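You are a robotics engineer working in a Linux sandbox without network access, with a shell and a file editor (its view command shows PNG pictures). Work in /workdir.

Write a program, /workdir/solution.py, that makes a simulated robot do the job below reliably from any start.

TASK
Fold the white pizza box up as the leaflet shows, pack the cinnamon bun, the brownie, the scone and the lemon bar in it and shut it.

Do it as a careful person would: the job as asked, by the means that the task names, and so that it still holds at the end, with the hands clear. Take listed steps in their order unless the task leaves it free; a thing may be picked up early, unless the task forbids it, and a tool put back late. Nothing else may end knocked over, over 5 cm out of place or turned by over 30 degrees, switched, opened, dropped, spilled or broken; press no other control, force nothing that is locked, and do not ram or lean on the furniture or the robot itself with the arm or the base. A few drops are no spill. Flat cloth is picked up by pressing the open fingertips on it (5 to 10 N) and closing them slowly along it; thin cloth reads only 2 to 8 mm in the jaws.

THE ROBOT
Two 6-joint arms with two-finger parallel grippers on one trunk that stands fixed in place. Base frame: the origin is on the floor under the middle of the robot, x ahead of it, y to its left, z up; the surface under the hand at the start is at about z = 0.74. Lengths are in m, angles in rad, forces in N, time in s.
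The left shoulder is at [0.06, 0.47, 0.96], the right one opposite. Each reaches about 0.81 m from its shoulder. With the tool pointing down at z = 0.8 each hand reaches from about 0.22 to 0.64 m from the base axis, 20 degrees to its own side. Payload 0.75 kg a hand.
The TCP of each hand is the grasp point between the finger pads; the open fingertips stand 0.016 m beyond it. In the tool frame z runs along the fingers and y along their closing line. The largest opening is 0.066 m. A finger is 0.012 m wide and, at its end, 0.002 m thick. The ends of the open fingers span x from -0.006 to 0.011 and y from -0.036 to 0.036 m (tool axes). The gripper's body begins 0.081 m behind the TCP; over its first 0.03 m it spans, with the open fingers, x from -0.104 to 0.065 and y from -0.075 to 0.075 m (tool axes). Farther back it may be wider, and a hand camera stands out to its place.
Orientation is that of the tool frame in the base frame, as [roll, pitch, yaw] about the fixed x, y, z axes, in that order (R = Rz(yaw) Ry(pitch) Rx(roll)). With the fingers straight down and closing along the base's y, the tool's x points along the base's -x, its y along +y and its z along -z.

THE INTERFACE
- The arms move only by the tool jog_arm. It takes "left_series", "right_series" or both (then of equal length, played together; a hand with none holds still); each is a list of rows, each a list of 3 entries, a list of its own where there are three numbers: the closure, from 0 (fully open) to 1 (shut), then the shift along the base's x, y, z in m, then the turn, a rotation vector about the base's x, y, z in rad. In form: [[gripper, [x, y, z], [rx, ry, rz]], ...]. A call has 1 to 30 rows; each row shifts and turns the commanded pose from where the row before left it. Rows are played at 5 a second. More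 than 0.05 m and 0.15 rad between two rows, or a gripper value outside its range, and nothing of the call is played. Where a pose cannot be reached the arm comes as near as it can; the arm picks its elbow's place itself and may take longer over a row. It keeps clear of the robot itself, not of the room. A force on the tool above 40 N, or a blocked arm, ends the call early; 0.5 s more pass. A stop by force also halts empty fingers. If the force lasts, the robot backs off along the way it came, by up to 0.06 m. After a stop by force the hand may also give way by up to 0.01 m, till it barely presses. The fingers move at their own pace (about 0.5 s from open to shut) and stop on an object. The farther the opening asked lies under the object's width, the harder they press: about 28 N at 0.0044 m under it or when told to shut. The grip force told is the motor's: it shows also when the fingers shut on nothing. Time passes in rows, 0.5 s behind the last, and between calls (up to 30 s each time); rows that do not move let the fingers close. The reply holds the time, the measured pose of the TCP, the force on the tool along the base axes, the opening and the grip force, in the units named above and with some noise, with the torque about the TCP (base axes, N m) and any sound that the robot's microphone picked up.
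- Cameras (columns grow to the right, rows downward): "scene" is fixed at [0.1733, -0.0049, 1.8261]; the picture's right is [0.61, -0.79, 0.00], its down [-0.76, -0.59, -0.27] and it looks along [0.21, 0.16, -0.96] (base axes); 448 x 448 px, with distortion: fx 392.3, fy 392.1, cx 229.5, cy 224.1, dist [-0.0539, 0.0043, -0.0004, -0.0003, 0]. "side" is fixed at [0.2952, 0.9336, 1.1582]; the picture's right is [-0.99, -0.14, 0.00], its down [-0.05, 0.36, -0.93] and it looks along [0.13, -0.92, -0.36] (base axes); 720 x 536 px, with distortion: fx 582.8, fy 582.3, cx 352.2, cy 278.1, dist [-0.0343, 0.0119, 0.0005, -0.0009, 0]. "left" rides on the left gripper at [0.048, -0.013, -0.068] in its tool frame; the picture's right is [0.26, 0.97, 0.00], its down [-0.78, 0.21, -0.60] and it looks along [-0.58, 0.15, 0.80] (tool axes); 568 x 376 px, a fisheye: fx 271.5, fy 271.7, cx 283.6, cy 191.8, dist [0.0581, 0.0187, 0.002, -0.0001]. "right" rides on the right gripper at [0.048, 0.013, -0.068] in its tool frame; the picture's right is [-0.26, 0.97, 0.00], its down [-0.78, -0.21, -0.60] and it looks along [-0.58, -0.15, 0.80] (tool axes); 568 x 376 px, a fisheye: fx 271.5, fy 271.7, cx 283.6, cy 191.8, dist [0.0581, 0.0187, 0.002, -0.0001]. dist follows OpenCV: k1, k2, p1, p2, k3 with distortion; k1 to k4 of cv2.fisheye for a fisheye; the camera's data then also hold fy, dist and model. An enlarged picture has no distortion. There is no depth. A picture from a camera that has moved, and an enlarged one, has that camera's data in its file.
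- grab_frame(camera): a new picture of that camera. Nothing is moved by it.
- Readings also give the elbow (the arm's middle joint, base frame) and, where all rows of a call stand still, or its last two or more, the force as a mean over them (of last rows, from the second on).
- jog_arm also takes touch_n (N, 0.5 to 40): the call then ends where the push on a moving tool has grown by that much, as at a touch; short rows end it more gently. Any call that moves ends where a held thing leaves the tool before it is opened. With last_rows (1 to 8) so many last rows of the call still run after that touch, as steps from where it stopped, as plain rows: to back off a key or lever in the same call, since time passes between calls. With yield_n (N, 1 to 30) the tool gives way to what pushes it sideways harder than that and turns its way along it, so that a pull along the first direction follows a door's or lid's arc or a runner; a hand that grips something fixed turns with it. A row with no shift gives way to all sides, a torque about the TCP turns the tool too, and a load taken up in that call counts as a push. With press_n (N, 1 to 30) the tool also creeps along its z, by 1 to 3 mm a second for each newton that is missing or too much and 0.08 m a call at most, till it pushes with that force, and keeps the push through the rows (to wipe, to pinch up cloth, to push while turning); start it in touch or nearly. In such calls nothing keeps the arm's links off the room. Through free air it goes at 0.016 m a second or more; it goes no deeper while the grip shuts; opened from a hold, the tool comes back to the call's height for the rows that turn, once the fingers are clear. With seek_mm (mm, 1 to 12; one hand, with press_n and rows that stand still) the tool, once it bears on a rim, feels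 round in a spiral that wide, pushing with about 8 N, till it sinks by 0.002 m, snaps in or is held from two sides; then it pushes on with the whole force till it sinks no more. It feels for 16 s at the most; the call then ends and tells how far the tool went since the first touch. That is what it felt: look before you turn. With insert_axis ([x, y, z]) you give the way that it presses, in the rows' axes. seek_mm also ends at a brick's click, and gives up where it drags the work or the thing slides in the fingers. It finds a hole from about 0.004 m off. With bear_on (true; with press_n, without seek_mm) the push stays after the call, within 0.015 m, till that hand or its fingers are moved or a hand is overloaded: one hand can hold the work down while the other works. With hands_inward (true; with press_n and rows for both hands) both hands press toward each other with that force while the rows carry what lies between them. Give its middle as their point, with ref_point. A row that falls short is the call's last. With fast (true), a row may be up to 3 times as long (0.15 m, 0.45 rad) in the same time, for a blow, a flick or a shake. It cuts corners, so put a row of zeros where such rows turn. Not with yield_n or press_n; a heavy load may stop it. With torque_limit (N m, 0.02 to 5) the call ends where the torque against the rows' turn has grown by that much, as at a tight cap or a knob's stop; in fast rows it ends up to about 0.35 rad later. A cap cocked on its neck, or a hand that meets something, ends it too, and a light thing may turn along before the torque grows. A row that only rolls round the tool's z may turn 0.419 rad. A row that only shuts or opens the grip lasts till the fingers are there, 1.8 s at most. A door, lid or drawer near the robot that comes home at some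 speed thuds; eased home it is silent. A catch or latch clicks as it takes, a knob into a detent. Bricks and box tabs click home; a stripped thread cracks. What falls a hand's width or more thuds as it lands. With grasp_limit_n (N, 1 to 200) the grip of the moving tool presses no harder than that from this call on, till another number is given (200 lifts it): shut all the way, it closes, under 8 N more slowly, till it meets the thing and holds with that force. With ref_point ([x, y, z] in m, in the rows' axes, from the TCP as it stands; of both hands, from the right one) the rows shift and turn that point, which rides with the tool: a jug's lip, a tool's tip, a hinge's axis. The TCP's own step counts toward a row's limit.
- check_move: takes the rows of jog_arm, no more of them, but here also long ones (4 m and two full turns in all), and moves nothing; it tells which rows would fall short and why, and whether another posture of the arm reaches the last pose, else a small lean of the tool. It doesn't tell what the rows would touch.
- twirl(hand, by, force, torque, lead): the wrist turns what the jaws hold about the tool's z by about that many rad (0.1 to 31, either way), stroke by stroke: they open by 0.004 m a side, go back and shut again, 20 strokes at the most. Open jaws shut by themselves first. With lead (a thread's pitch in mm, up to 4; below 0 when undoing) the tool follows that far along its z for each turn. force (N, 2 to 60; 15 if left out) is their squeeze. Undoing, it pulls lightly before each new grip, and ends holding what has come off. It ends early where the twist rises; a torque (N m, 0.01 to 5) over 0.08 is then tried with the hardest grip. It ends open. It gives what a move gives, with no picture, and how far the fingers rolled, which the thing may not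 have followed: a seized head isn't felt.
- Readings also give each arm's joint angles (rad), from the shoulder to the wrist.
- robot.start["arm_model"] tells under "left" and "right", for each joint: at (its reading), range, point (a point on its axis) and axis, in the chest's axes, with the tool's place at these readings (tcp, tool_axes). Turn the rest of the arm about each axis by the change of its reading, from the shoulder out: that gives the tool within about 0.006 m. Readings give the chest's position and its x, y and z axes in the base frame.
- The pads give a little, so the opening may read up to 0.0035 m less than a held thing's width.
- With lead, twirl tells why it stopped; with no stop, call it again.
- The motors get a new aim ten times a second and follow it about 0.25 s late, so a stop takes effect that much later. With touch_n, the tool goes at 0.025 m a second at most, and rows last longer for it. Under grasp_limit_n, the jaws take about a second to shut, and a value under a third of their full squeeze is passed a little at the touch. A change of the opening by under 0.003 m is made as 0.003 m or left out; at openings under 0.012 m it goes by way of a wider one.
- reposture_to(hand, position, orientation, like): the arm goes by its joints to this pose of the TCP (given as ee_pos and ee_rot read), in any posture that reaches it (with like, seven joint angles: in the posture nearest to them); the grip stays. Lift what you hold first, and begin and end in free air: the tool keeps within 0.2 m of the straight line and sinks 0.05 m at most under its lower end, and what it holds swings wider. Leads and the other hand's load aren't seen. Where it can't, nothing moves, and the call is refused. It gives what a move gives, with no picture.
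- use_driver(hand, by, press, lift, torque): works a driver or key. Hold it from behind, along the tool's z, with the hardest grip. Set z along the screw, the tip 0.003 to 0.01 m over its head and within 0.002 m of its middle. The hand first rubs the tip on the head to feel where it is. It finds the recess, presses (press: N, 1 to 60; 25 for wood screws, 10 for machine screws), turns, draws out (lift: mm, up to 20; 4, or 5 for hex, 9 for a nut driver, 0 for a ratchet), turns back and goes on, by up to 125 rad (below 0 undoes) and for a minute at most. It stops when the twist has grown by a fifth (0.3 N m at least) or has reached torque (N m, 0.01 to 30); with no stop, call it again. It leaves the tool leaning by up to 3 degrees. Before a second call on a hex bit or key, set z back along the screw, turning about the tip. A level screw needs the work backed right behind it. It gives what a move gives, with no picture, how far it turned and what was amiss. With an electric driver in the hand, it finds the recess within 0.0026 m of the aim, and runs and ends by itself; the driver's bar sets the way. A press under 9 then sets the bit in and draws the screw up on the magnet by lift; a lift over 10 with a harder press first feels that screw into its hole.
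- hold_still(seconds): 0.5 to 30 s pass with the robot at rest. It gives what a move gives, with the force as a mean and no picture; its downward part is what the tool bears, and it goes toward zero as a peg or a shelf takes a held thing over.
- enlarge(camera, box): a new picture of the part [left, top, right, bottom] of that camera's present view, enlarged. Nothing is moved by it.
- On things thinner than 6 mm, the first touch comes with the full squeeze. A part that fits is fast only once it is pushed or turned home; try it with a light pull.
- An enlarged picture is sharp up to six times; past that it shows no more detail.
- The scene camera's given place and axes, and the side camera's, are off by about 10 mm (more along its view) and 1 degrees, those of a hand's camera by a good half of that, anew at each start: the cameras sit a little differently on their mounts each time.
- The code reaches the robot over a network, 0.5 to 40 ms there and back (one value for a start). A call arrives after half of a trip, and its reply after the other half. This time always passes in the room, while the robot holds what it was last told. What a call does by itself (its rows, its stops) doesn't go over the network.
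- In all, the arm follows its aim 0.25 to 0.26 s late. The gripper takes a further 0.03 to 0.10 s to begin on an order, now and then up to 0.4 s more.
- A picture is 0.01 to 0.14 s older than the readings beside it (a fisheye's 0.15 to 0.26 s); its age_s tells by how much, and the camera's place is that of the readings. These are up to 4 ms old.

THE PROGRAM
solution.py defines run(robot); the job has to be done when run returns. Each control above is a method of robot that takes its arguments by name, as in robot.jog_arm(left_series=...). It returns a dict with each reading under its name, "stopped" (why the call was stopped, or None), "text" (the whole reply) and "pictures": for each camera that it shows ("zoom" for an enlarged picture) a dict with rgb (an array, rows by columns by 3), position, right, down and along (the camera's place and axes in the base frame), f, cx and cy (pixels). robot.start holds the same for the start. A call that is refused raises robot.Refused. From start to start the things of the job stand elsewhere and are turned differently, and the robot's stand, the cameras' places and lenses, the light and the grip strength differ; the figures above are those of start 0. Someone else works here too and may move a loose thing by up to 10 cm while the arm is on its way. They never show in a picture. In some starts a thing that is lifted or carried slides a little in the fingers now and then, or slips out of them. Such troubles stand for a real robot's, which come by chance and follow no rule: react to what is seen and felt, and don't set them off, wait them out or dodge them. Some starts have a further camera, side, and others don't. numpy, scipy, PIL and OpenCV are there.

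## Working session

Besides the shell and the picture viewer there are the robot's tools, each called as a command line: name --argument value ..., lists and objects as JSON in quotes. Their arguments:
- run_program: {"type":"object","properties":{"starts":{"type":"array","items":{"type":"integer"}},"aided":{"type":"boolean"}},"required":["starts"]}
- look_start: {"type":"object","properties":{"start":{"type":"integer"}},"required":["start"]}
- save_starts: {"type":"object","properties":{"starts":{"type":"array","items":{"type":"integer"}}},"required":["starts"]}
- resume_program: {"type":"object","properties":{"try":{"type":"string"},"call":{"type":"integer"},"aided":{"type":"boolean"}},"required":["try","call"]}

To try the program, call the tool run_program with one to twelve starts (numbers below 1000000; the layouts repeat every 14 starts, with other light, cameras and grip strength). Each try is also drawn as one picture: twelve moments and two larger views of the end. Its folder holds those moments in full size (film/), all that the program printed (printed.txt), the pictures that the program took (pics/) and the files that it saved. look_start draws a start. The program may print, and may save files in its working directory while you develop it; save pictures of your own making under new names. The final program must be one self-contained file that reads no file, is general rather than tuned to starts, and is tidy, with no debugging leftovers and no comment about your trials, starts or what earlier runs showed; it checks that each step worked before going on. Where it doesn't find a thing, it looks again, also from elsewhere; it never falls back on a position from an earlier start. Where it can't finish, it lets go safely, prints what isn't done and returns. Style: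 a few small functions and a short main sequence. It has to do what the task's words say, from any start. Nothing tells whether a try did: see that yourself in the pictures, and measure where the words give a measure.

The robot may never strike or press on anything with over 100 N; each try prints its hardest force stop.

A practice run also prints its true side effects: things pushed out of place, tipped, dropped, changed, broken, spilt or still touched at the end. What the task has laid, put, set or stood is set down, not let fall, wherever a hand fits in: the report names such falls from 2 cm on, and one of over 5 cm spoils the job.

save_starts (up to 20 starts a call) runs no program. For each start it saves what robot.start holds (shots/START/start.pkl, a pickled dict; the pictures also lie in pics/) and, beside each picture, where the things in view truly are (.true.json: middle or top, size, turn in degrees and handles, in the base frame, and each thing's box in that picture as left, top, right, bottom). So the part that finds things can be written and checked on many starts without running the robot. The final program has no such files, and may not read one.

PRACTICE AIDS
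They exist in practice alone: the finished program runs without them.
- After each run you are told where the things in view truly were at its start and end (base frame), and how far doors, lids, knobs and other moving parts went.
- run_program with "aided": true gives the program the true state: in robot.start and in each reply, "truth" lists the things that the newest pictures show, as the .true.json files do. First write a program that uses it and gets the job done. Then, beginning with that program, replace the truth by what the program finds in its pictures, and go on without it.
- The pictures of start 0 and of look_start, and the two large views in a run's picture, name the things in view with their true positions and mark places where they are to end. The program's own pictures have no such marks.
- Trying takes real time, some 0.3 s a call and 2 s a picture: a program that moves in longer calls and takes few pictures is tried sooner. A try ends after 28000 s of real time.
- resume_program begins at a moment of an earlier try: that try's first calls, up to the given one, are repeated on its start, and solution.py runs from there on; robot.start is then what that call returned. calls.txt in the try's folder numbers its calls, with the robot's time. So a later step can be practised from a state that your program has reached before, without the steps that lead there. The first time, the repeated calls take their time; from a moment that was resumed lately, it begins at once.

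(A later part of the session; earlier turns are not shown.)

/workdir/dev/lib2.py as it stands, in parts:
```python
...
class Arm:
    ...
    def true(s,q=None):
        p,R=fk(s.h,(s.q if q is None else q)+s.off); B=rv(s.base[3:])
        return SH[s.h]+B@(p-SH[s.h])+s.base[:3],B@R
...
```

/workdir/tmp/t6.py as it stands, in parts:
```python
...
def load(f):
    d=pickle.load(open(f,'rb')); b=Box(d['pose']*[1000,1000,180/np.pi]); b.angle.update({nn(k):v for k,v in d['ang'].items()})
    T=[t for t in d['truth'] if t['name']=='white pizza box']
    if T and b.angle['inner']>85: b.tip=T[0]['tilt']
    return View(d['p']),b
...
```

```bash
cd /workdir; wc dev/steps.py; cat dev/steps.py | cut -c1-260; ls shots/1 shots/1/pics; python3 -c "
import json,glob
T=json.load(open(glob.glob('shots/1/pics/*scene*true.json')[0]))
T=T if isinstance(T,list) else T.get('things',T)
for t in T[:30]: print(str(t)[:260])
"
```

```text
  346  1209 29216 dev/steps.py
from lib2 import *
sin=lambda d:np.sin(np.radians(d)); cos=lambda d:np.cos(np.radians(d))
X_,Y_=np.array([1,0]),np.array([0,1])
def rise(b,*hands,z=110):
    b.go(v=150,**{h:[b.a[h].aim.push((0,0,0)),b.a[h].aim.up(max(0,z-(b.a[h].aim.P[2]-TABLE)*1000))] for h in hands})
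def slide(b,goal):
    box=b.box; L,R=orient((0,-25),X_),orient((0,10),X_)
    at=lambda z,F:dict(left=box.aim((0,160,z),L,50,0,(0,0,F)),right=box.aim((0,-100,z),R,50,0,(0,0,F)))
    b.swing(**at(60,0)); b.go(**{h:[a,at(3,-10)[h]] for h,a in at(3,0).items()})
    start=box.pose.copy(); way=[]
    for u in np.linspace(0,1,6):
        box.pose=start+u*(goal-start); w=at(3,-10); way.append(w)
        for a in w.values(): a.F[:2]=4*unit(goal[:2]-start[:2])
    b.go(v=60,**{h:[w[h] for w in way]+[at(3,0)[h]] for h in H}); b.show('slid')
    rise(b,*H,z=60); b.look('slid')
def side(b,s):
    box=b.box; n='side'+'NF'[s>0]
    hold=lambda z,*F:box.aim((22 if s<0 else -17,45 if s<0 else 30,z),orient((0,-40),X_),50 if s<0 else 44,0,*F)
    R=orient((7,0) if s<0 else (-7,0),X_)
    def tip(u,z,Y,op=66,out=0,up=0): return box.aim((s*(76.6+u),Y,z),R,op,s,(s*out,0,up))
    def arc(t,r,Y,op,N,T): return tip(r*cos(t)+1.5*sin(t),r*sin(t),Y,op,-N*cos(t)-T*sin(t),T*cos(t)-N*sin(t))
    Y=0 if s<0 else -20
    b.go(v=150,left=[hold(65)],right=[tip(57,65,Y)])
    b.go(left=[hold(3),hold(3,(0,0,-19))],right=[tip(57,8,Y),tip(56,0,Y,up=-5)],v=70); b.show('down')
    b.go(v=30,left=[hold(3,(5*s,0,-19))],right=[tip(51,0,Y,out=-12,up=-6)]); b.show('in')
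    b.go(v=20,right=[tip(51,0,Y,out=-12)]+[arc(t,50,Y,66,12,5) for t in (6,14,22)]); b.show('up')
    lag=0 if b.dry else np.clip(-1000*b.R.error()[2],0,14)
    b.go(v=20,right=[arc(t,50,Y,66,12,5+lag*0.4) for t in (28,35)]); b.show('up'); b.look('up'+n,**{n:35})
    b.go(v=60,left=[hold(3,(0,0,-19))],right=[tip(46,28,Y),tip(62,26,Y),tip(60,2,Y)]); b.look('rest'+n,**{n:14})
    R=orient((5,10) if s<0 else (-7,12),X_)
    b.go(v=40,left=[hold(3,(3*s,0,-19))],right=[tip(48,2,Y,50,-7),tip(42,12,Y,50,-8,1),tip(34,22,Y,45,-8,1),tip(23,30,Y,40,-8,1)]+[arc(t,38,Y,op,0,6) for t,op in ((75,35),(90,30),(105,30),(120,30),(135,25),(152 if s<0 else 158,20))])
    b.wait(5); b.show('over'); b.look('over'+n,**{n:150})
    b.go(v=80,left=[hold(3,(0,0,-15))],right=[arc(t,r,Y,op,0,0) for t,r,op in ((130,38,25),(110,38,25),(90,40,45),(75,42,50))]+[tip(12,70,Y,50)])
    rise(b,'left',z=65); b.look('done'+n,**{n:88})
def ear(b,s,t):
    box=b.box; n='ear'+'NF'[s>0]+'bf'[t>0]; h=H[t<0]; R=orient((-3*s,-28 if t>0 else 8),X_)
    tip=lambda u,v,z,op,side,F=(0,0):box.aim((s*(76.6-u),t*(78.2+v),z),R,op,side,(-s*F[0],t*F[1],0))
    go=lambda v,*way:b.go(v=v,**{h:list(way)})
    go(150,tip(-32,45,68,50,s)); go(80,tip(-32,45,20,50,s),tip(-22,45,9,38,s))
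    if t>0: R=orient((0,-30),X_)
    go(40,*[tip(46*sin(a)-2,46*cos(a)+7*sin(a),9,25,s,(3*cos(a),-3*sin(a))) for a in (0,20,40,60,80,100)])
    b.wait(2); b.show('A',[h]); b.look('A'+n,**{n:110})
    R=orient((0,-28 if t>0 else 5),X_)
    go(100,tip(46,25,12,25,s),tip(40,40,68,25,s),tip(38,58,68,64,-s),tip(38,50,16,64,-s)); b.look('B'+n,**{n:60})
    if t>0: R=orient((0,-30),X_)
    go(50,tip(40,20,16,64,-s),tip(40,0,16,64,-s,(0,-3)),tip(38,-18,16,58,-s,(0,-3)),tip(33,-30,16,45,-s,(0,-2)),tip(22,-36,16,23,-s))
    b.wait(4); b.show('pinch',[h]); b.look('pin'+n,**{n:145})
    go(80,tip(38,-20,16,60,-s),tip(40,10,20,62,-s),tip(40,20,68,62,-s)); b.look('done'+n,**{n:88})
def backears(b):
    hold=lambda z,*F:b.box.aim((0,30,z),orient((0,-40),X_),55,0,*F)
    b.go(v=150,left=[hold(65),hold(10)]); b.go(left=[hold(3,(0,0,-18))])
    for s in (1,-1): ear(b,s,-1)
    rise(b,'left',z=70); b.go(v=150,left=[b.box.aim((0,130,80),orient((0,-30),X_),40)])
def rhold(b,z,F=(0,0,0),X=0): return b.box.aim((X,-16,z),orient((0,15),X_),46,0,F)
def seat(b):
    rise(b,'right',z=15); b.go(v=100,right=[rhold(b,12),rhold(b,3,(0,0,-18))])
def frontears(b):
    b.go(v=150,right=[rhold(b,70),rhold(b,10)]); shift(b,(0,80))
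    for s in (1,-1): ear(b,s,1); b.mark('ear%d'%s)
def tilt(b,t):
    box=b.box; hold,lift=H[::t]; n='front' if t>0 else 'back'
    press=lambda z,F=0:box.aim((0,t*112,z),orient((0,-32 if t>0 else 22),X_),50,0,(0,0,F))
    def wall(a,op,z=26,F=0):
        X=-76.6-z*cos(box.ang['sideN'])
        return box.aim((X,t*(81.6-106*cos(a)+z*sin(a)),106*sin(a)+z*cos(a)),orient((6,t*(12-a/3)),X_),op,0,(0,0,F))
    b.go(v=150,**{hold:[press(80),press(10),press(3,-14)],lift:[wall(0,40,75),wall(0,40)]})
    b.go(**{lift:[wall(0,0)]*2},kw=dict(grasp_limit_n=12)); b.show('grip')
    b.go(v=60,**{lift:[wall(a,0,F=2) for a in (8,16,24,34)]}); b.wait(2); b.show('tilt'); b.look('tilt'+n,(0,0,40),**{n:34})
    b.go(v=60,**{lift:[wall(a,0) for a in (24,15)]}); rise(b,hold,z=80)
    b.go(v=60,**{lift:[wall(8,0),wall(1,0),wall(1,30),wall(0,30,75)]}); b.look('rest'+n,**{n:14})
def raisefront(b):
    box=b.box; R=orient((0,-25),Y_)
    def tip(Y,z,op=55,F=(0,0)): return box.aim((-20,Y,z),R,op,1,(0,*F))
    def arc(t,r,N,T,op=55): return tip(81.6+r*cos(t)+1.5*sin(t),r*sin(t),op,(-N*cos(t)-T*sin(t),T*cos(t)-N*sin(t)))
    b.go(v=150,right=[rhold(b,75),rhold(b,10),rhold(b,3,(0,0,-18))],left=[tip(205,80),tip(205,10),tip(200,3)])
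    b.go(v=50,left=[tip(176,4,55,(-2,0))]+[arc(t,r,0,3,55) for t,r in ((15,92),(30,92),(45,90),(60,86),(75,78),(92,68))]); b.wait(3); b.show('90'); b.look('90front',(0,60,20),front=90)
    b.go(v=80,left=[arc(t,r,0,0,55) for t,r in ((70,85),(50,100),(42,125))]+[tip(200,130,20)]); b.look('51front',(0,60,20),front=51)
def shift(b,d):
    b.go(right=[rhold(b,3,(0,0,-10))]); b.box.pose[:2]+=np.array(d)/1000; F=np.r_[7*unit(d),-10]
    a=b.R.aim; b.go(v=60,right=[a.push(F),rhold(b,3,F),rhold(b,3,(0,0,-10))]); b.show('shift'); b.look('shift',(0,60,20)); seat(b)
def roll(b):
    box=b.box; X=-20
    def tip(Y,z,lean,op,F=(0,0)): return box.aim((X,Y,z),orient((8,-lean),Y_),op,-1,(0,*F))
    b.go(v=100,left=[tip(175,120,27,50),tip(165,62,27,50)])
    b.go(v=50,left=[tip(150,62,27,50),tip(120,80,27,50,(-1,0)),tip(84,92,27,50,(-2,0)),tip(62,88,25,55,(-2,-2)),tip(46,78,24,58,(-1,-4)),tip(36,66,22,60,(0,-5))])
    b.show('horiz'); b.look('horiz',(0,60,20),front=90,rim=60,inner=20)
    b.wait(3); b.go(v=30,left=[tip(54,77,25,50,(1,-3))])
    b.go(v=30,left=[tip(54,60,25,44,(0,-5))]); b.show('down'); b.look('down',(0,60,20))
    b.go(v=30,left=[tip(53,45,15,37,(1,-7))]); b.show('down'); b.look('down',(0,60,20),rim=80,inner=30)
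    b.go(v=80,right=[rhold(b,3)]+[box.aim((0,Y,z),orient((0,a),X_),46) for Y,z,a in ((-18,25,27),(-30,62,30),(-90,100,20))])
    b.go(v=30,left=[tip(58,34,8,28,(1,-6))]); b.show('down'); b.look('down',(0,60,20))
    b.mark('wrapped')
    click(b)
def click(b):
    box=b.box; X=-20
    def tip(Y,z,lean,op,F=(0,0)): return box.aim((X,Y,z),orient((8,-lean),Y_),op,-1,(0,*F))
    b.go(v=30,left=[tip(59,14,0,27,(0,-3))])
    b.go(v=30,left=[tip(66,12,0,10),tip(74,12,0,0)],kw=dict(grasp_limit_n=200)); b.wait(1); b.show('pinch'); b.look('pinch',(0,60,20),inner=90,rim=90)
    b.go(v=30,left=[tip(78,12,0,0)]*2,kw=dict(grasp_limit_n=9)); b.wait(1); b.show('light'); b.look('light',(0,60,20))
    b.go(v=15,left=[tip(78,4,0,0,(0,-15))]); b.wait(1); b.show('dn'); b.look('dn',(0,60,20))
    b.go(v=60,left=[tip(62,16,0,32),tip(62,75,5,32)]); rise(b,'right',z=80); b.look('rolled',(0,60,20),front=90,rim=80,inner=99,sideN=89,sideF=89)
def need(b,**rng):
    for n,(lo,hi) in rng.items():
        if not b.dry and not lo<=b.box.ang[n]<=hi: raise SystemExit('%s is %.0f'%(n,b.box.ang[n]))
def sides(b):
    for s in (-1,1):
        n='side'+'NF'[s>0]
        for k in range(3):
            side(b,s)
            if b.box.ang[n]>60: break
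        need(b,**{n:(65,95)})

def grasp(box,n,G,axis,op,flip=1,F=(0,0,0),z=1.5,**ang):
    """fingertips on both faces of panel n, at the blank's point G, pointing along axis"""
    R,t=frames({**box.ang,**ang})[n]; B=box.axes()
    return Aim(box.world(R@[*G,z]+t),B@R@toolR([*axis,0],np.array([0,0,flip])),op/1000,0,B@R@np.array(F,float))
def front(b,op,z=18,F=0): return b.box.aim((-10,78.5,z),orient((12,0),Y_),op,0,(0,0,F))
def takefront(b):
    b.go(v=150,left=[front(b,36,75),front(b,36)]); b.go(left=[front(b,0)]*3,kw=dict(grasp_limit_n=200))
def tipto(b,*angles):
    way=[]
    for a in angles: b.box.tip=a; way.append(front(b,0,F=-6))
    return way
def lidlook(b,name,**expect):
    b.look(name,(0,-80,70),0.45,**expect)
def raiselid(b):
    box=b.box; flat=Box(box.pose)
    tip=lambda t,r=205,lean=45:flat.aim((0,-81.6-r*cos(t),r*sin(t)),orient((0,lean),Y_),0)
    b.go(left=tipto(b,8,16),right=[b.R.aim.up(20)]); b.swing(right=tip(20,290,25)); b.go(right=[tip(6,275),tip(6,225),tip(7)]); b.show('under'); b.look('under',(0,-200,40),0.45)
    b.go(left=tipto(b,8,0),right=[tip(14),tip(20)])
    b.go(v=120,right=[tip(t,lean=45-t/6) for t in (30,40,55,70,85,96)]); b.wait(4); b.show('up'); lidlook(b,'lidup',back=90,lid=7)
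    b.go(v=120,right=[tip(t,lean=45-t/6) for t in (80,65,50,35,25)]+[tip(25,280,25),tip(50,320,15)]); lidlook(b,'lidrest',back=37,lid=0)
    b.go(left=tipto(b,5,np.clip(46-box.ang['back'],5,25))); lidlook(b,'tipped')
def wing(b,s):
    box=b.box; n='wing'+'NF'[s>0]; g=30
    at=lambda a,op,d=0:grasp(box,n,(s*(90+d*sin(g)),-243-d*cos(g)),(-s*sin(g),cos(g)),op,-1,**{n:a})
    b.swing(right=at(25,62,65).up(20)); b.go(right=[at(25,62,65),at(20,62)]); b.look('at'+n,(0,-150,100),0.45)
    b.go(right=[at(20,0)]*3); b.show('grip')
    b.go(right=[at(a,0) for a in (40,55,70,85,100,112)]); b.wait(2); b.show('twist'); lidlook(b,'tw'+n,**{n:105})
    b.go(right=[at(a,0) for a in (95,80,62)]+[at(62,30),at(62,30,70)]); lidlook(b,'done'+n,**{n:58})
def flap(b):
    box=b.box; t0=box.ang['back']
    at=lambda op,Y=-296,**ang:grasp(box,'flap',(0,Y),(0,1),op,1,**ang)
    b.swing(right=at(60,-350,flap=15)); b.go(right=[at(60,flap=15)]); b.look('atflap',(0,-150,100),0.45)
    b.go(right=[at(0,flap=15)]*3); b.show('grip')
    for a,t,f in ((box.tip*0.6,t0-5,45),(box.tip*0.3,t0-10,75),(0,t0-12,100),(0,t0-17,116)): b.go(left=tipto(b,a),right=[at(0,back=t,lid=0,flap=f)])
    b.wait(4); b.show('flap'); lidlook(b,'flap',back=t0-17,flap=116)
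    b.go(right=[at(0,back=t,lid=0,flap=f) for t,f in ((t0-5,95),(t0+10,75),(t0+20,62))]+[at(40,back=t0+20,lid=0,flap=62),at(40,-350,back=t0+10,lid=0,flap=62)]); lidlook(b,'flaprest',back=t0,lid=0,flap=65)
def carry(b,goal):
    box=b.box; start=box.pose.copy(); way=[]
    for u in np.linspace(0,1,6): box.pose=start+u*(goal-start); way.append(front(b,0,19))
    b.go(left=way); b.go(left=[front(b,0),front(b,30),front(b,30,80)]); b.look('carried',(0,-80,70),0.45)
def onlid(box,X,s,w,R,op=0,side=0,F=(0,0,0),**ang):
    """s along the lid from its hinge, w off its inner face"""
    A,t=frames({**box.ang,**ang})['lid']; B=box.axes()
    return Aim(box.world(A@[X,-132.4-s,1.5+w]+t),B@R,op/1000,side,B@np.array(F,float))
def margin(h,aims):
    Q=[ik(h,a.tcp(),a.R) for a in aims]
    if any(q is None for q in Q): return -9
    Q=np.array(Q)
    if len(Q)>1 and abs(np.diff(Q[:,5])).max()>2: return -1
    return min(Q[:,2].min()-0.45,1.2-Q[:,1].max(),2.15-Q[:,4].max(),Q[:,4].min()-0.15,3-abs(Q[:,[3,5]]).max(),3-Q[:,2].max())
def wingsin(b):
    box=b.box; t0=box.ang['back']; l0=box.ang['lid']; R={}; S={'left':-1,'right':1}
    for h,s in S.items():
        opts=[orient((-45*s,l),X_*f) for l in (-15,0,15,30) for f in (1,-1)]
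        m=[margin(h,[onlid(box,s*X,105,26,A,back=t,lid=u) for X,t,u in ((115,t0,l0),(68,t0,l0),(68,89,l0),(68,89,35),(68,89,68),(105,89,68))]) for A in opts]
        print(h,np.round(m,2).tolist()); R[h]=opts[np.argmax(np.minimum(m,0.15)-[0.02,0.02,0,0,0.01,0.01,0.03,0.03])]
    def both(*way): return {h:[onlid(box,s*X,105,26,R[h],0,0,(-s*F,0,-down),**k) for X,F,down,k in way] for h,s in S.items()}
    b.swing(**{h:a[0].up(70) for h,a in both((125,0,0,{})).items()})
    b.go(**both((125,0,0,{}),(100,0,0,{}))); b.look('beside',(0,-80,70),0.45)
    b.go(v=30,**both((80,2,0,{}),(68,6,0,{}))); b.show('squeezed'); b.look('squeezed',(0,-80,70),0.45,wingN=103,wingF=103)
    b.go(v=60,**both(*[(68,6,1,dict(back=t,lid=l0)) for t in np.linspace(t0,89,5)[1:]])); b.show('upright'); b.look('upright',(0,-40,70),0.45,back=89)
    b.go(v=50,**both(*[(68,6,2,dict(back=89,lid=t)) for t in (24,30)])); b.show('l30'); b.look('l30',(0,-20,70),0.45,lid=30)
    b.go(v=50,**both(*[(68,6,2,dict(back=89,lid=t)) for t in (40,50,60,68)])); b.wait(3); b.show('l68'); b.look('l68',(0,0,70),0.35,lid=68)
    b.zoom('side',(0,0,70),0.4,'l68'); b.mark('l68')
    k=dict(back=89,lid=68)
    b.go(v=50,**both((80,0,0,k),(110,0,0,k))); rise(b,*H,z=150); b.look('let',(0,0,70),0.35,wingN=88,wingF=88); b.zoom('side',(0,0,70),0.4,'let')
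def crimp(b,last=158):
    box=b.box; t0=box.ang['back']; R=orient((0,10),Y_); n='flap'
    def at(u,w,k,op,N=0,D=0):
        A,t=frames({'back':t0*k})['lid']
        return box.aim(A@[0,-285-u,1.5+w]+t,R,op,-1,(0,N,-D))
    arc=lambda t,k,op,N,D,r=28:at(r*cos(t)+1.5*sin(t),r*sin(t)-1.5*cos(t),k,op,N,D)
    b.swing(right=at(40,80,1,40)); b.go(right=[at(40,23,1,40)]); b.look('by'+n,(0,-200,50),0.35)
    b.go(v=40,right=[at(24,23,1,40),at(14,24,.95,40,4),arc(90,.8,40,6,1),arc(105,.6,35,6,1)]); b.show('105'); b.look('105'+n,(0,-200,50),0.35,**{n:105})
    b.go(v=50,right=[arc(112,.3,30,6,2),arc(120,0,25,6,3),arc(135,0,25,5,5),arc(148,0,25,4,6),arc(last,0,25,3,7)]); b.wait(4); b.show('crimp'); b.look('crimp'+n,(0,-200,50),0.35,back=0,**{n:last})
    b.go(v=60,right=[arc(135,0.1,25,0,0),arc(105,0.2,25,0,0),at(15,35,0.3,40),at(25,90,0.3,40)]); b.look('square'+n,(0,-200,50),0.35,back=0,**{n:90})
def behind(box,t,s=128,off=0,F=0):
    e=t+box.tip; lean=np.interp(e,(30,90,180),(55,45,12)); w=-3-off-25*np.tan(np.radians(max(0,113-lean-e)))
    return onlid(box,0,s,w,orient((0,lean+box.tip),Y_),F=(0,0,-F),back=min(t,90),lid=max(0,t-90))
def standlid(b):
    box=b.box
    b.go(left=tipto(b,6,12)); b.swing(right=behind(box,0,215).up(50)); b.go(right=[behind(box,0,195,8),behind(box,0,128,8)]); lidlook(b,'behind')
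    for a,t in ((8,10),(4,20),(0,30)): b.go(left=tipto(b,a),right=[behind(box,t)])
    b.go(v=120,right=[behind(box,t) for t in (45,60,75,90,100,110,119)]); b.wait(4); lidlook(b,'l35',back=90,lid=34)
    b.go(v=120,right=[behind(box,t) for t in (110,90,75,60)]+[behind(box,60,128,40),behind(box,60,200,40)]); lidlook(b,'stands',back=42,lid=17)
def press(b):
    box=b.box; at=lambda t,F=0,off=0:behind(box,t,F=F,off=off)
    b.swing(right=at(155,off=70)); b.go(v=50,right=[at(155,off=15),at(160,1),at(168,3)]); b.look('l78',(0,0,70),0.35,lid=78); b.zoom('side',(0,0,70),0.35,'l78')
    b.go(v=30,right=[at(175,5),at(180,8),at(180,14)]); b.wait(5); b.show('pressed'); b.look('l90',(0,0,70),0.35,lid=90); b.zoom('side',(0,0,70),0.35,'l90'); b.mark('pressed')
    b.go(v=40,right=[at(180),at(170),at(160)]); rise(b,'right',z=180); b.wait(5); b.look('shut',(0,0,70),0.35); b.zoom('side',(0,0,70),0.35,'shut')
def flatten(b,n,last=158):
    box=b.box; o,d,side={'wingN':((-72.2,-212),(-1,0),1),'wingF':((72.2,-212),(1,0),1),'flap':((0,-285),(0,-1),-1)}[n]; o,d=np.array(o),np.array(d)
< truncated lines 206-231 >
...'eased',(0,0,70),0.35);  rise(b,'right',z=180); b.wait(5); b.look('shut',(0,0,70),0.35); b.zoom('side',(0,0,70),0.35,'shut')
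def drag(b,goal):
    box=b.box; start=box.pose.copy(); way=[]
    for u in np.linspace(0,1,6): box.pose=start+u*(goal-start); way.append(front(b,0,19))
    b.go(left=way+[front(b,0,F=-6)]); b.look('dragged',(0,-120,30),0.45)

def flap(b):
    box=b.box; t0=box.ang['back']
    at=lambda op,Y=-296,**ang:grasp(box,'flap',(0,Y),(0,1),op,1,**ang)
    b.swing(right=at(60,-350,flap=15)); b.go(right=[at(60,flap=15)]); b.look('atflap',(0,-150,100),0.45)
    b.go(right=[at(0,flap=15)]*3,kw=dict(grasp_limit_n=200)); b.show('grip')
    for a,t,f in ((box.tip*0.6,t0*.8,40),(box.tip*0.3,t0*.6,65),(0,t0*.3,85),(0,-1,100)): b.go(left=tipto(b,a),right=[at(0,back=t,lid=0,flap=f)])
    b.wait(3); b.show('flap'); lidlook(b,'flap',back=0,flap=100)
    k=dict(back=0,lid=0)
    b.go(right=[at(0,flap=85,**k),at(50,flap=85,**k),at(50,flap=85,**k).up(70)]); lidlook(b,'flaprest',back=0,lid=0,flap=58)
def flatten(b,n,last=156):
    box=b.box; o,d,side={'wingN':((-72.2,-212),(-1,0),1),'wingF':((72.2,-212),(1,0),-1)}[n]; o,d=np.array(o),np.array(d)
    def at(u,z,lean,op,k=0,N=0,D=0): return box.aim((*(o+u*d),z),orient(lean*d,d*side),op,k*side,(*(-N*d),-D))
    held=lambda t:at(26*cos(t),1.5+26*sin(t),t-90,0)
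    arc=lambda t,lean,op,N,D:at(26*cos(t)+1.5*sin(t),1.5+26*sin(t)-1.5*cos(t),lean,op,1,N,D)
    b.swing(right=at(12,85,0,60)); b.go(right=[at(12,24,0,60)]); b.look('by'+n,(0,-200,50),0.35)
    b.go(right=[at(4,26,0,25)]+[held(90)]*4,kw=dict(grasp_limit_n=200)); b.show('held'); b.look('held'+n,(0,-200,50),0.35,**{n:90})
    b.go(right=[held(t) for t in (103,116,130)]); b.show('twist'); b.look('tw'+n,(0,-200,50),0.35,**{n:125})
    b.go(v=30,w=0.4,right=[arc(131,38,10,2,5),arc(133,25,20,2,6),arc(136,10,28,2,7)]); b.show('open'); b.look('op'+n,(0,-200,50),0.35,**{n:135})
    b.go(v=30,right=[arc(148,4,30,2,7),arc(last,0,30,2,8)]); b.wait(4); b.show('crimp'); b.look('crimp'+n,(0,-200,50),0.35,back=0,**{n:last})
    b.go(v=60,right=[arc(135,0,32,0,0),arc(105,0,35,0,0),at(15,32,0,45,1),at(18,85,0,45,1)]); b.look('square'+n,(0,-200,50),0.35,back=0,**{n:90})
def standlid(b,goal):
    box=b.box
    b.go(right=[b.R.aim.up(40)]); b.swing(right=behind(box,0,250,-110)); b.go(left=tipto(b,6,12),right=[behind(box,0,235,-20)]); b.go(right=[behind(box,0,215,8),behind(box,0,128,8)]); lidlook(b,'behind')
    for a,t in ((8,10),(4,20),(0,30)): b.go(left=tipto(b,a),right=[behind(box,t)])
    b.go(v=120,right=[behind(box,t) for t in (45,60,75,90,100,112)]); b.wait(3)
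    b.go(v=120,right=[behind(box,t) for t in (90,75,60,45)]+[behind(box,45,128,35),behind(box,45,200,35)])
    box.ang.update(back=40,lid=6); drag(b,goal)
    b.go(left=[front(b,30),front(b,30,80)]); lidlook(b,'stands',back=42,lid=8)
FOOD={'cinnamon bun':(54,(-27,-42),None),'lemon bar':(38,(35,-42),180),'brownie':(48,(-30,25),90),'scone':(49,(30,25),None)}
def pack(b,name):
    box=b.box; w,spot,period=FOOD[name]
    if not b.dry: b.pic('scene','food')
    t=b.things[name]; P=np.array([*t['centre'][:2],0.76]); yaw=box.pose[2]
    if period: yaw+=np.radians((t['yaw']+90-np.degrees(yaw)+period/2)%period-period/2)
    R=orient((0,-15),X_)
    pick=lambda z,op:Aim(P+[0,0,z/1000],rz(yaw)@R,op/1000)
    put=lambda z,op:box.aim((*spot,13+z),R,op)
    b.swing(left=pick(70,66)); b.go(left=[pick(20,66),pick(0,66)]); b.show('at',['left'])
    b.go(left=[pick(0,0)]*8,kw=dict(grasp_limit_n=4)); b.show('grip',['left'])
    b.go(left=[pick(62,0),put(72,0),put(20,0)],v=150); b.go(v=40,left=[put(-1,0)]); b.show('put',['left']); b.look('put')
    b.go(left=[put(-1,w+7)]*3+[put(72,w+7)]); b.show('let',['left']); b.look('packed')
    if not b.dry: print(name,box.axes().T@(np.array(b.things[name]['centre'])-box.world([0,0,0]))*1000,b.things[name]['tilt'])
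def shut(b):
    box=b.box; at=lambda t,F=0,s=55:behind(box,t,s,F=F); t0=box.ang['back']+0.7*box.ang['lid']
    rim=lambda Y,z,lean,F=(0,0):box.aim((0,Y,z),orient((0,-lean),-X_),50,0,(0,*F))
    b.swing(left=rim(76,90,42),right=behind(box,t0,200,35))
    b.go(left=[rim(76,56,42),rim(76,52,42,(0,-9))],right=[behind(box,t0,128,25)]); b.show('rim'); b.look('rim',(0,0,70),0.45)
    b.go(v=120,right=[at(t,0,128) for t in np.linspace(t0,85,4)]+[at(95,0,100),at(103,1,70),at(110,1),at(120,2)]); b.show('l30'); lidlook(b,'l30',back=90,lid=30); b.mark('l30')
    b.go(v=40,right=[at(t,3) for t in (128,136,146)]); b.show('l56'); b.look('l56',(0,0,70),0.35,lid=56); b.zoom('side',(0,0,70),0.35,'l56'); b.mark('l56')
    b.go(left=[rim(76,58,42),rim(112,58,35),rim(112,58,14)]); b.go(v=40,right=[at(152,4),at(158,4)]); b.show('l68'); b.look('l68',(0,0,70),0.35,lid=68); b.zoom('side',(0,0,70),0.35,'l68'); b.mark('l68')
    tuck(b)
def tuck(b):
    box=b.box; at=lambda t,F=0,s=55:behind(box,t,s,F=F)
    rim=lambda Y,z,lean,F=(0,0):box.aim((0,Y,z),orient((0,-lean),-X_),50,0,(0,*F))
    b.go(v=30,left=[rim(95,57,14,(-1,0)),rim(85,56,17,(-3,0)),rim(75,55,20,(-5,0))],right=[at(158,4),at(158,5),at(158,6)]); b.show('in'); b.look('in',(0,0,70),0.35,flap=97); b.zoom('side',(0,0,70),0.35,'in')
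    b.go(v=20,right=[at(165,7),at(172,8)]); b.show('l82'); b.look('l82',(0,0,70),0.35,lid=82); b.zoom('side',(0,0,70),0.35,'l82'); b.mark('l82')
    b.go(v=60,left=[rim(100,58,20),rim(100,105,20)]); b.look('out',(0,0,70),0.35)
    b.go(v=60,left=[rim(58,100,32),rim(58,70,32,(0,-2)),rim(58,53,32,(0,-10))],right=[at(172,6),at(172,5),at(178,3)]); b.wait(4); b.show('home'); b.look('home',(0,0,70),0.35,lid=90)
    rise(b,'right',z=150); b.wait(3); b.look('one',(0,0,70),0.35); rise(b,'left',z=150); b.look('shut',(0,0,70),0.35); b.wait(20); b.look('shut',(0,0,70),0.35); b.zoom('side',(0,0,70),0.35,'shut')
def flatten(b,n,last=156):
    box=b.box; o,d,side={'wingN':((-72.2,-212),(-1,0),1),'wingF':((72.2,-212),(1,0),-1)}[n]; o,d=np.array(o),np.array(d); r=28
    def at(u,z,lean,op,k=0,N=0,D=0): return box.aim((*(o+u*d),z),orient(lean*d,d*side),op,k*side,(*(-N*d),-D))
    held=lambda t,*F:at(r*cos(t),1.5+r*sin(t),t-90,0,0,*F)
    arc=lambda t,lean,op,N,D:at(r*cos(t)+1.5*sin(t),1.5+r*sin(t)-1.5*cos(t),lean,op,1,N,D)
    b.swing(right=at(12,85,0,60)); b.go(right=[at(12,26,0,60)]); b.look('by'+n,(0,-200,50),0.35)
    b.go(right=[at(4,28,0,25)]+[held(90)]*4,kw=dict(grasp_limit_n=200)); b.show('held')
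    b.go(right=[held(103,0,2),held(116,0,5),held(131,0,8),held(131,3,9)]); b.show('twist'); b.look('tw'+n,(0,-200,50),0.35,**{n:125})
    b.go(v=30,w=0.4,right=[arc(133,36,12,3,9),arc(136,24,18,3,9),arc(140,10,26,3,9)]); b.show('open'); b.look('op'+n,(0,-200,50),0.35,**{n:135})
    b.go(v=30,right=[arc(148,4,30,2,8),arc(last,0,30,2,8)]); b.wait(4); b.show('crimp'); b.look('crimp'+n,(0,-200,50),0.35,back=0,**{n:last})
    b.go(v=60,right=[arc(135,0,32,0,0),arc(105,0,35,0,0),at(15,32,0,45,1),at(18,85,0,45,1)]); b.look('square'+n,(0,-200,50),0.35,back=0,**{n:90})
def rimtip(b,Y,z,lean,F=(0,0)): return b.box.aim((0,Y,z),orient((0,-lean),Y_),0,0,(0,*F))
def shut(b):
    box=b.box; at=lambda t,F=0,s=65:behind(box,t,s,F=F); t0=box.ang['back']+0.7*box.ang['lid']
    b.swing(left=rimtip(b,74,90,50),right=behind(box,t0,200,35))
    b.go(left=[rimtip(b,74,57,50),rimtip(b,74,52,50,(0,-8))],right=[behind(box,t0,128,25)],kw=dict(grasp_limit_n=200)); b.show('rim'); b.look('rim',(0,0,70),0.45)
    b.go(v=120,right=[at(t,0,128) for t in np.linspace(t0,85,4)]+[at(95,0,100),at(103,1,75),at(110,1),at(120,2)]); b.show('l30'); b.mark('l30')
    b.go(v=40,right=[at(t,3) for t in (128,136,144,151)]); b.show('l56'); b.look('l56',(0,0,70),0.35,back=90,lid=56); b.mark('l56')
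    b.go(left=[rimtip(b,78,60,50),rimtip(b,120,65,45),rimtip(b,120,115,35)]); b.go(v=40,right=[at(158,4)]); b.show('l64'); b.look('l64',(0,0,70),0.35,lid=64); b.zoom('side',(0,0,70),0.35,'l64'); b.mark('l64')
    tuck(b)
def tuck(b):
    box=b.box; l0=box.ang['lid']; f0=box.ang['flap']; at=lambda l,F=0,s=65:behind(box,158+l-l0,s,F=F)
    def onflap(l,f,N=0,off=0):
        A,t=frames({'back':90,'lid':l,'flap':f})['flap']; P=A@[0,-285-31,-2-off]+t
        return rimtip(b,P[1],P[2],32,(-N,0))
    b.go(v=60,left=[onflap(l0,f0,0,15),onflap(l0,f0)])
    b.go(v=30,left=[onflap(l0,70,2),onflap(l0,85,4),onflap(l0,98,6)],right=[at(l0,4),at(l0,5),at(l0,5)]); b.show('in'); b.look('in',(0,0,70),0.35,flap=97); b.zoom('side',(0,0,70),0.35,'in')
    b.go(v=25,left=[onflap(72,102,6),onflap(78,103,6)],right=[at(72,5),at(78,5)]); b.show('l78'); b.look('l78',(0,0,70),0.35,lid=78,flap=103); b.zoom('side',(0,0,70),0.35,'l78'); b.mark('l78')
    b.go(v=25,left=[rimtip(b,72,54,32,(-3,0)),rimtip(b,80,58,32)],right=[at(81,7),at(83,7)]); b.show('l83'); b.look('l83',(0,0,70),0.35,lid=83,flap=95)
    b.go(v=60,left=[rimtip(b,95,65,32),rimtip(b,90,100,32),rimtip(b,60,95,40),rimtip(b,60,70,40,(0,-2)),rimtip(b,60,53,40,(0,-10))],right=[at(83,6)]*4+[at(88,2)]); b.wait(4); b.show('home'); b.look('home',(0,0,70),0.35,lid=90); b.mark('home')
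    rise(b,'right',z=200); b.wait(3); b.look('one',(0,0,70),0.35); b.go(left=[rimtip(b,60,62,40),rimtip(b,170,150,32)]); b.look('shut',(0,0,70),0.35); b.wait(20); b.look('shut',(0,0,70),0.35); b.zoom('side',(0,0,70),0.35,'shut')
def rimtip(b,Y,z,lean,F=(0,0)): return b.box.aim((0,Y,z),orient((0,-lean),-X_),50,0,(0,*F))
def shut(b):
    box=b.box; at=lambda t,F=0,s=75:behind(box,t,s,F=F); t0=box.ang['back']+0.7*box.ang['lid']
    b.swing(left=rimtip(b,75,90,45),right=behind(box,t0,200,35))
    b.go(left=[rimtip(b,75,57,45),rimtip(b,75,53,45,(0,-6))],right=[behind(box,t0,128,25)],kw=dict(grasp_limit_n=200)); b.show('rim'); b.look('rim',(0,0,70),0.45)
    b.go(v=120,right=[at(t,0,128) for t in np.linspace(t0,85,4)]+[at(95,0,100),at(103,1,80),at(110,1),at(120,2)]); b.show('l30'); b.mark('l30')
    b.go(v=40,right=[at(t,2.5) for t in (128,136,144,150)]); b.show('l56'); b.look('l56',(0,0,70),0.35,back=90,lid=56); b.mark('l56')
    b.go(left=[rimtip(b,78,60,45),rimtip(b,115,65,40),rimtip(b,112,88,18)]); b.go(v=40,right=[at(157,2.5)]); b.show('l64'); b.look('l64',(0,0,70),0.35,lid=64); b.zoom('side',(0,0,70),0.35,'l64'); b.mark('l64')
    tuck(b)
def tuck(b):
    box=b.box; l0=box.ang['lid']; f0=box.ang['flap']; at=lambda l,F=0,s=75:behind(box,157+l-l0,s,F=F)
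    def edge(l,f,N=0,off=0):
        A,t=frames({'back':90,'lid':l,'flap':f})['flap']; P=A@[0,-325.8,0]+t
        return rimtip(b,P[1]+5+off,P[2]-13,18,(-N,0))
    b.go(v=60,left=[edge(l0,f0,0,8),edge(l0,f0)])
    b.go(v=30,left=[edge(l0,70,1),edge(l0,85,3),edge(l0,100,4.5)],right=[at(l0,3),at(l0,3.5),at(l0,4)]); b.show('in'); b.look('in',(0,0,70),0.35,flap=97); b.zoom('side',(0,0,70),0.35,'in')
    b.go(v=25,left=[rimtip(b,73,54,20,(-4.5,0))],right=[at(69,4)]); b.show('l69'); b.look('l69',(0,0,70),0.35,lid=69,flap=101); b.mark('l69')
    b.go(v=15,left=[rimtip(b,74,54,24,(-4.5,0))],right=[at(75,8),at(81,10)]); b.show('l81'); b.look('l81',(0,0,70),0.35,lid=81,flap=100); b.zoom('side',(0,0,70),0.35,'l81'); b.mark('l81')
    b.go(v=60,left=[rimtip(b,95,62,26),rimtip(b,92,100,35)],right=[at(81,5)]);  b.look('off',(0,0,70),0.35)
    b.go(v=60,left=[rimtip(b,60,95,40),rimtip(b,60,70,40,(0,-2)),rimtip(b,60,53,40,(0,-7))],right=[at(81,5)]*2+[at(88,2)]); b.wait(4); b.show('home'); b.look('home',(0,0,70),0.35,lid=90); b.mark('home')
    rise(b,'right',z=200); b.wait(3); b.look('one',(0,0,70),0.35); b.go(left=[rimtip(b,60,62,40),rimtip(b,190,170,32)]); b.look('shut',(0,0,70),0.35); b.wait(20); b.look('shut',(0,0,70),0.35); b.zoom('side',(0,0,70),0.35,'shut')
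shots/1:
pics
start.pkl

shots/1/pics:
000_left.json
000_left.png
000_left.true.json
000_right.json
000_right.png
000_right.true.json
000_scene.json
000_scene.png
000_scene.true.json
000_side.json
000_side.png
000_side.true.json
{'name': 'white pizza box', 'centre': [0.39, 0.006, 0.741], 'size': [0.153, 0.163, 0.003], 'yaw': 180.0, 'tilt': 0, 'foot_top_z': [0.74, 0.743], 'box': [237, 160, 314, 235]}
{'name': 'cinnamon bun', 'centre': [0.442, 0.301, 0.762], 'size': [0.054, 0.054, 0.025], 'yaw': 17.0, 'tilt': 0, 'foot_top_z': [0.75, 0.775], 'box': [169, 232, 190, 251]}
{'name': 'white pizza box inside', 'top': [0.39, 0.004, 0.743], 'size': [0.126, 0.126], 'yaw': 180.0}
{'name': 'brownie', 'centre': [0.356, 0.277, 0.761], 'size': [0.048, 0.048, 0.023], 'yaw': 23.0, 'tilt': 0, 'foot_top_z': [0.75, 0.772], 'box': [193, 250, 217, 274]}
{'name': 'scone', 'centre': [0.328, 0.365, 0.763], 'size': [0.049, 0.049, 0.027], 'yaw': 37.0, 'tilt': 0, 'foot_top_z': [0.75, 0.777], 'box': [174, 281, 193, 300]}
{'name': 'lemon bar', 'centre': [0.414, 0.39, 0.76], 'size': [0.056, 0.038, 0.019], 'yaw': 102.0, 'tilt': 0, 'foot_top_z': [0.75, 0.769], 'box': [146, 257, 170, 282]}
{'name': 'white pizza box right side', 'centre': [0.287, 0.006, 0.741], 'moves': 'turns', 'axis': [0.0, 1.0, 0.0], 'pivot': [0.313, 0.006, 0.741], 'now': -0.0, 'shut_open': [90.0, 0.0], 'box': [271, 205, 326, 250]}
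{'name': 'white pizza box right back ear', 'centre': [0.287, -0.101, 0.741], 'handles': [[0.292, -0.122, 0.741]], 'moves': 'turns', 'axis': [-1.0, 0.0, 0.0], 'pivot': [0.287, -0.072, 0.741], 'now': 0.0, 'shut_open': [90.0, 0.0]}
{'name': 'white pizza box right front ear', 'centre': [0.288, 0.114, 0.741], 'handles': [[0.292, 0.136, 0.741]], 'moves': 'turns', 'axis': [1.0, 0.0, 0.0], 'pivot': [0.287, 0.084, 0.741], 'now': -0.0, 'shut_open': [90.0, 0.0], 'box': [254, 236, 281, 259]}
{'name': 'white pizza box back wall', 'centre': [0.389, -0.101, 0.741], 'moves': 'turns', 'axis': [-1.0, 0.0, 0.0], 'pivot': [0.389, -0.075, 0.741], 'now': -0.0, 'shut_open': [90.0, 0.0], 'box': [284, 150, 319, 199]}
{'name': 'white pizza box front wall', 'centre': [0.39, 0.113, 0.741], 'moves': 'turns', 'axis': [1.0, 0.0, 0.0], 'pivot': [0.39, 0.088, 0.741], 'now': -0.0, 'shut_open': [90.0, 0.0], 'box': [222, 192, 269, 246]}
{'name': 'white pizza box wall top', 'centre': [0.39, 0.142, 0.741], 'moves': 'turns', 'axis': [1.0, 0.0, 0.0], 'pivot': [0.39, 0.139, 0.741], 'now': -0.0, 'shut_open': [90.0, 0.0], 'box': [222, 203, 254, 246]}
{'name': 'white pizza box right lid wing', 'centre': [0.298, -0.206, 0.741], 'handles': [[0.282, -0.218, 0.741]], 'moves': 'turns', 'axis': [0.0, 1.0, 0.0], 'pivot': [0.317, -0.203, 0.741], 'now': 0.0, 'shut_open': [90.0, 0.0]}
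{'name': 'white pizza box left side', 'centre': [0.492, 0.006, 0.741], 'moves': 'turns', 'axis': [0.0, -1.0, 0.0], 'pivot': [0.466, 0.006, 0.741], 'now': -0.0, 'shut_open': [90.0, 0.0], 'box': [228, 146, 283, 191]}
{'name': 'white pizza box inner wall', 'centre': [0.39, 0.171, 0.741], 'handles': [[0.39, 0.188, 0.741]], 'moves': 'turns', 'axis': [1.0, 0.0, 0.0], 'pivot': [0.39, 0.146, 0.741], 'now': 0.0, 'shut_open': [90.0, 0.0], 'box': [208, 204, 252, 256]}
{'name': 'white pizza box lid', 'centre': [0.389, -0.203, 0.741], 'moves': 'turns', 'axis': [-1.0, 0.0, 0.0], 'pivot': [0.389, -0.126, 0.741], 'now': 0.0, 'shut_open': [90.0, 0.0], 'box': [308, 122, 370, 173]}
```

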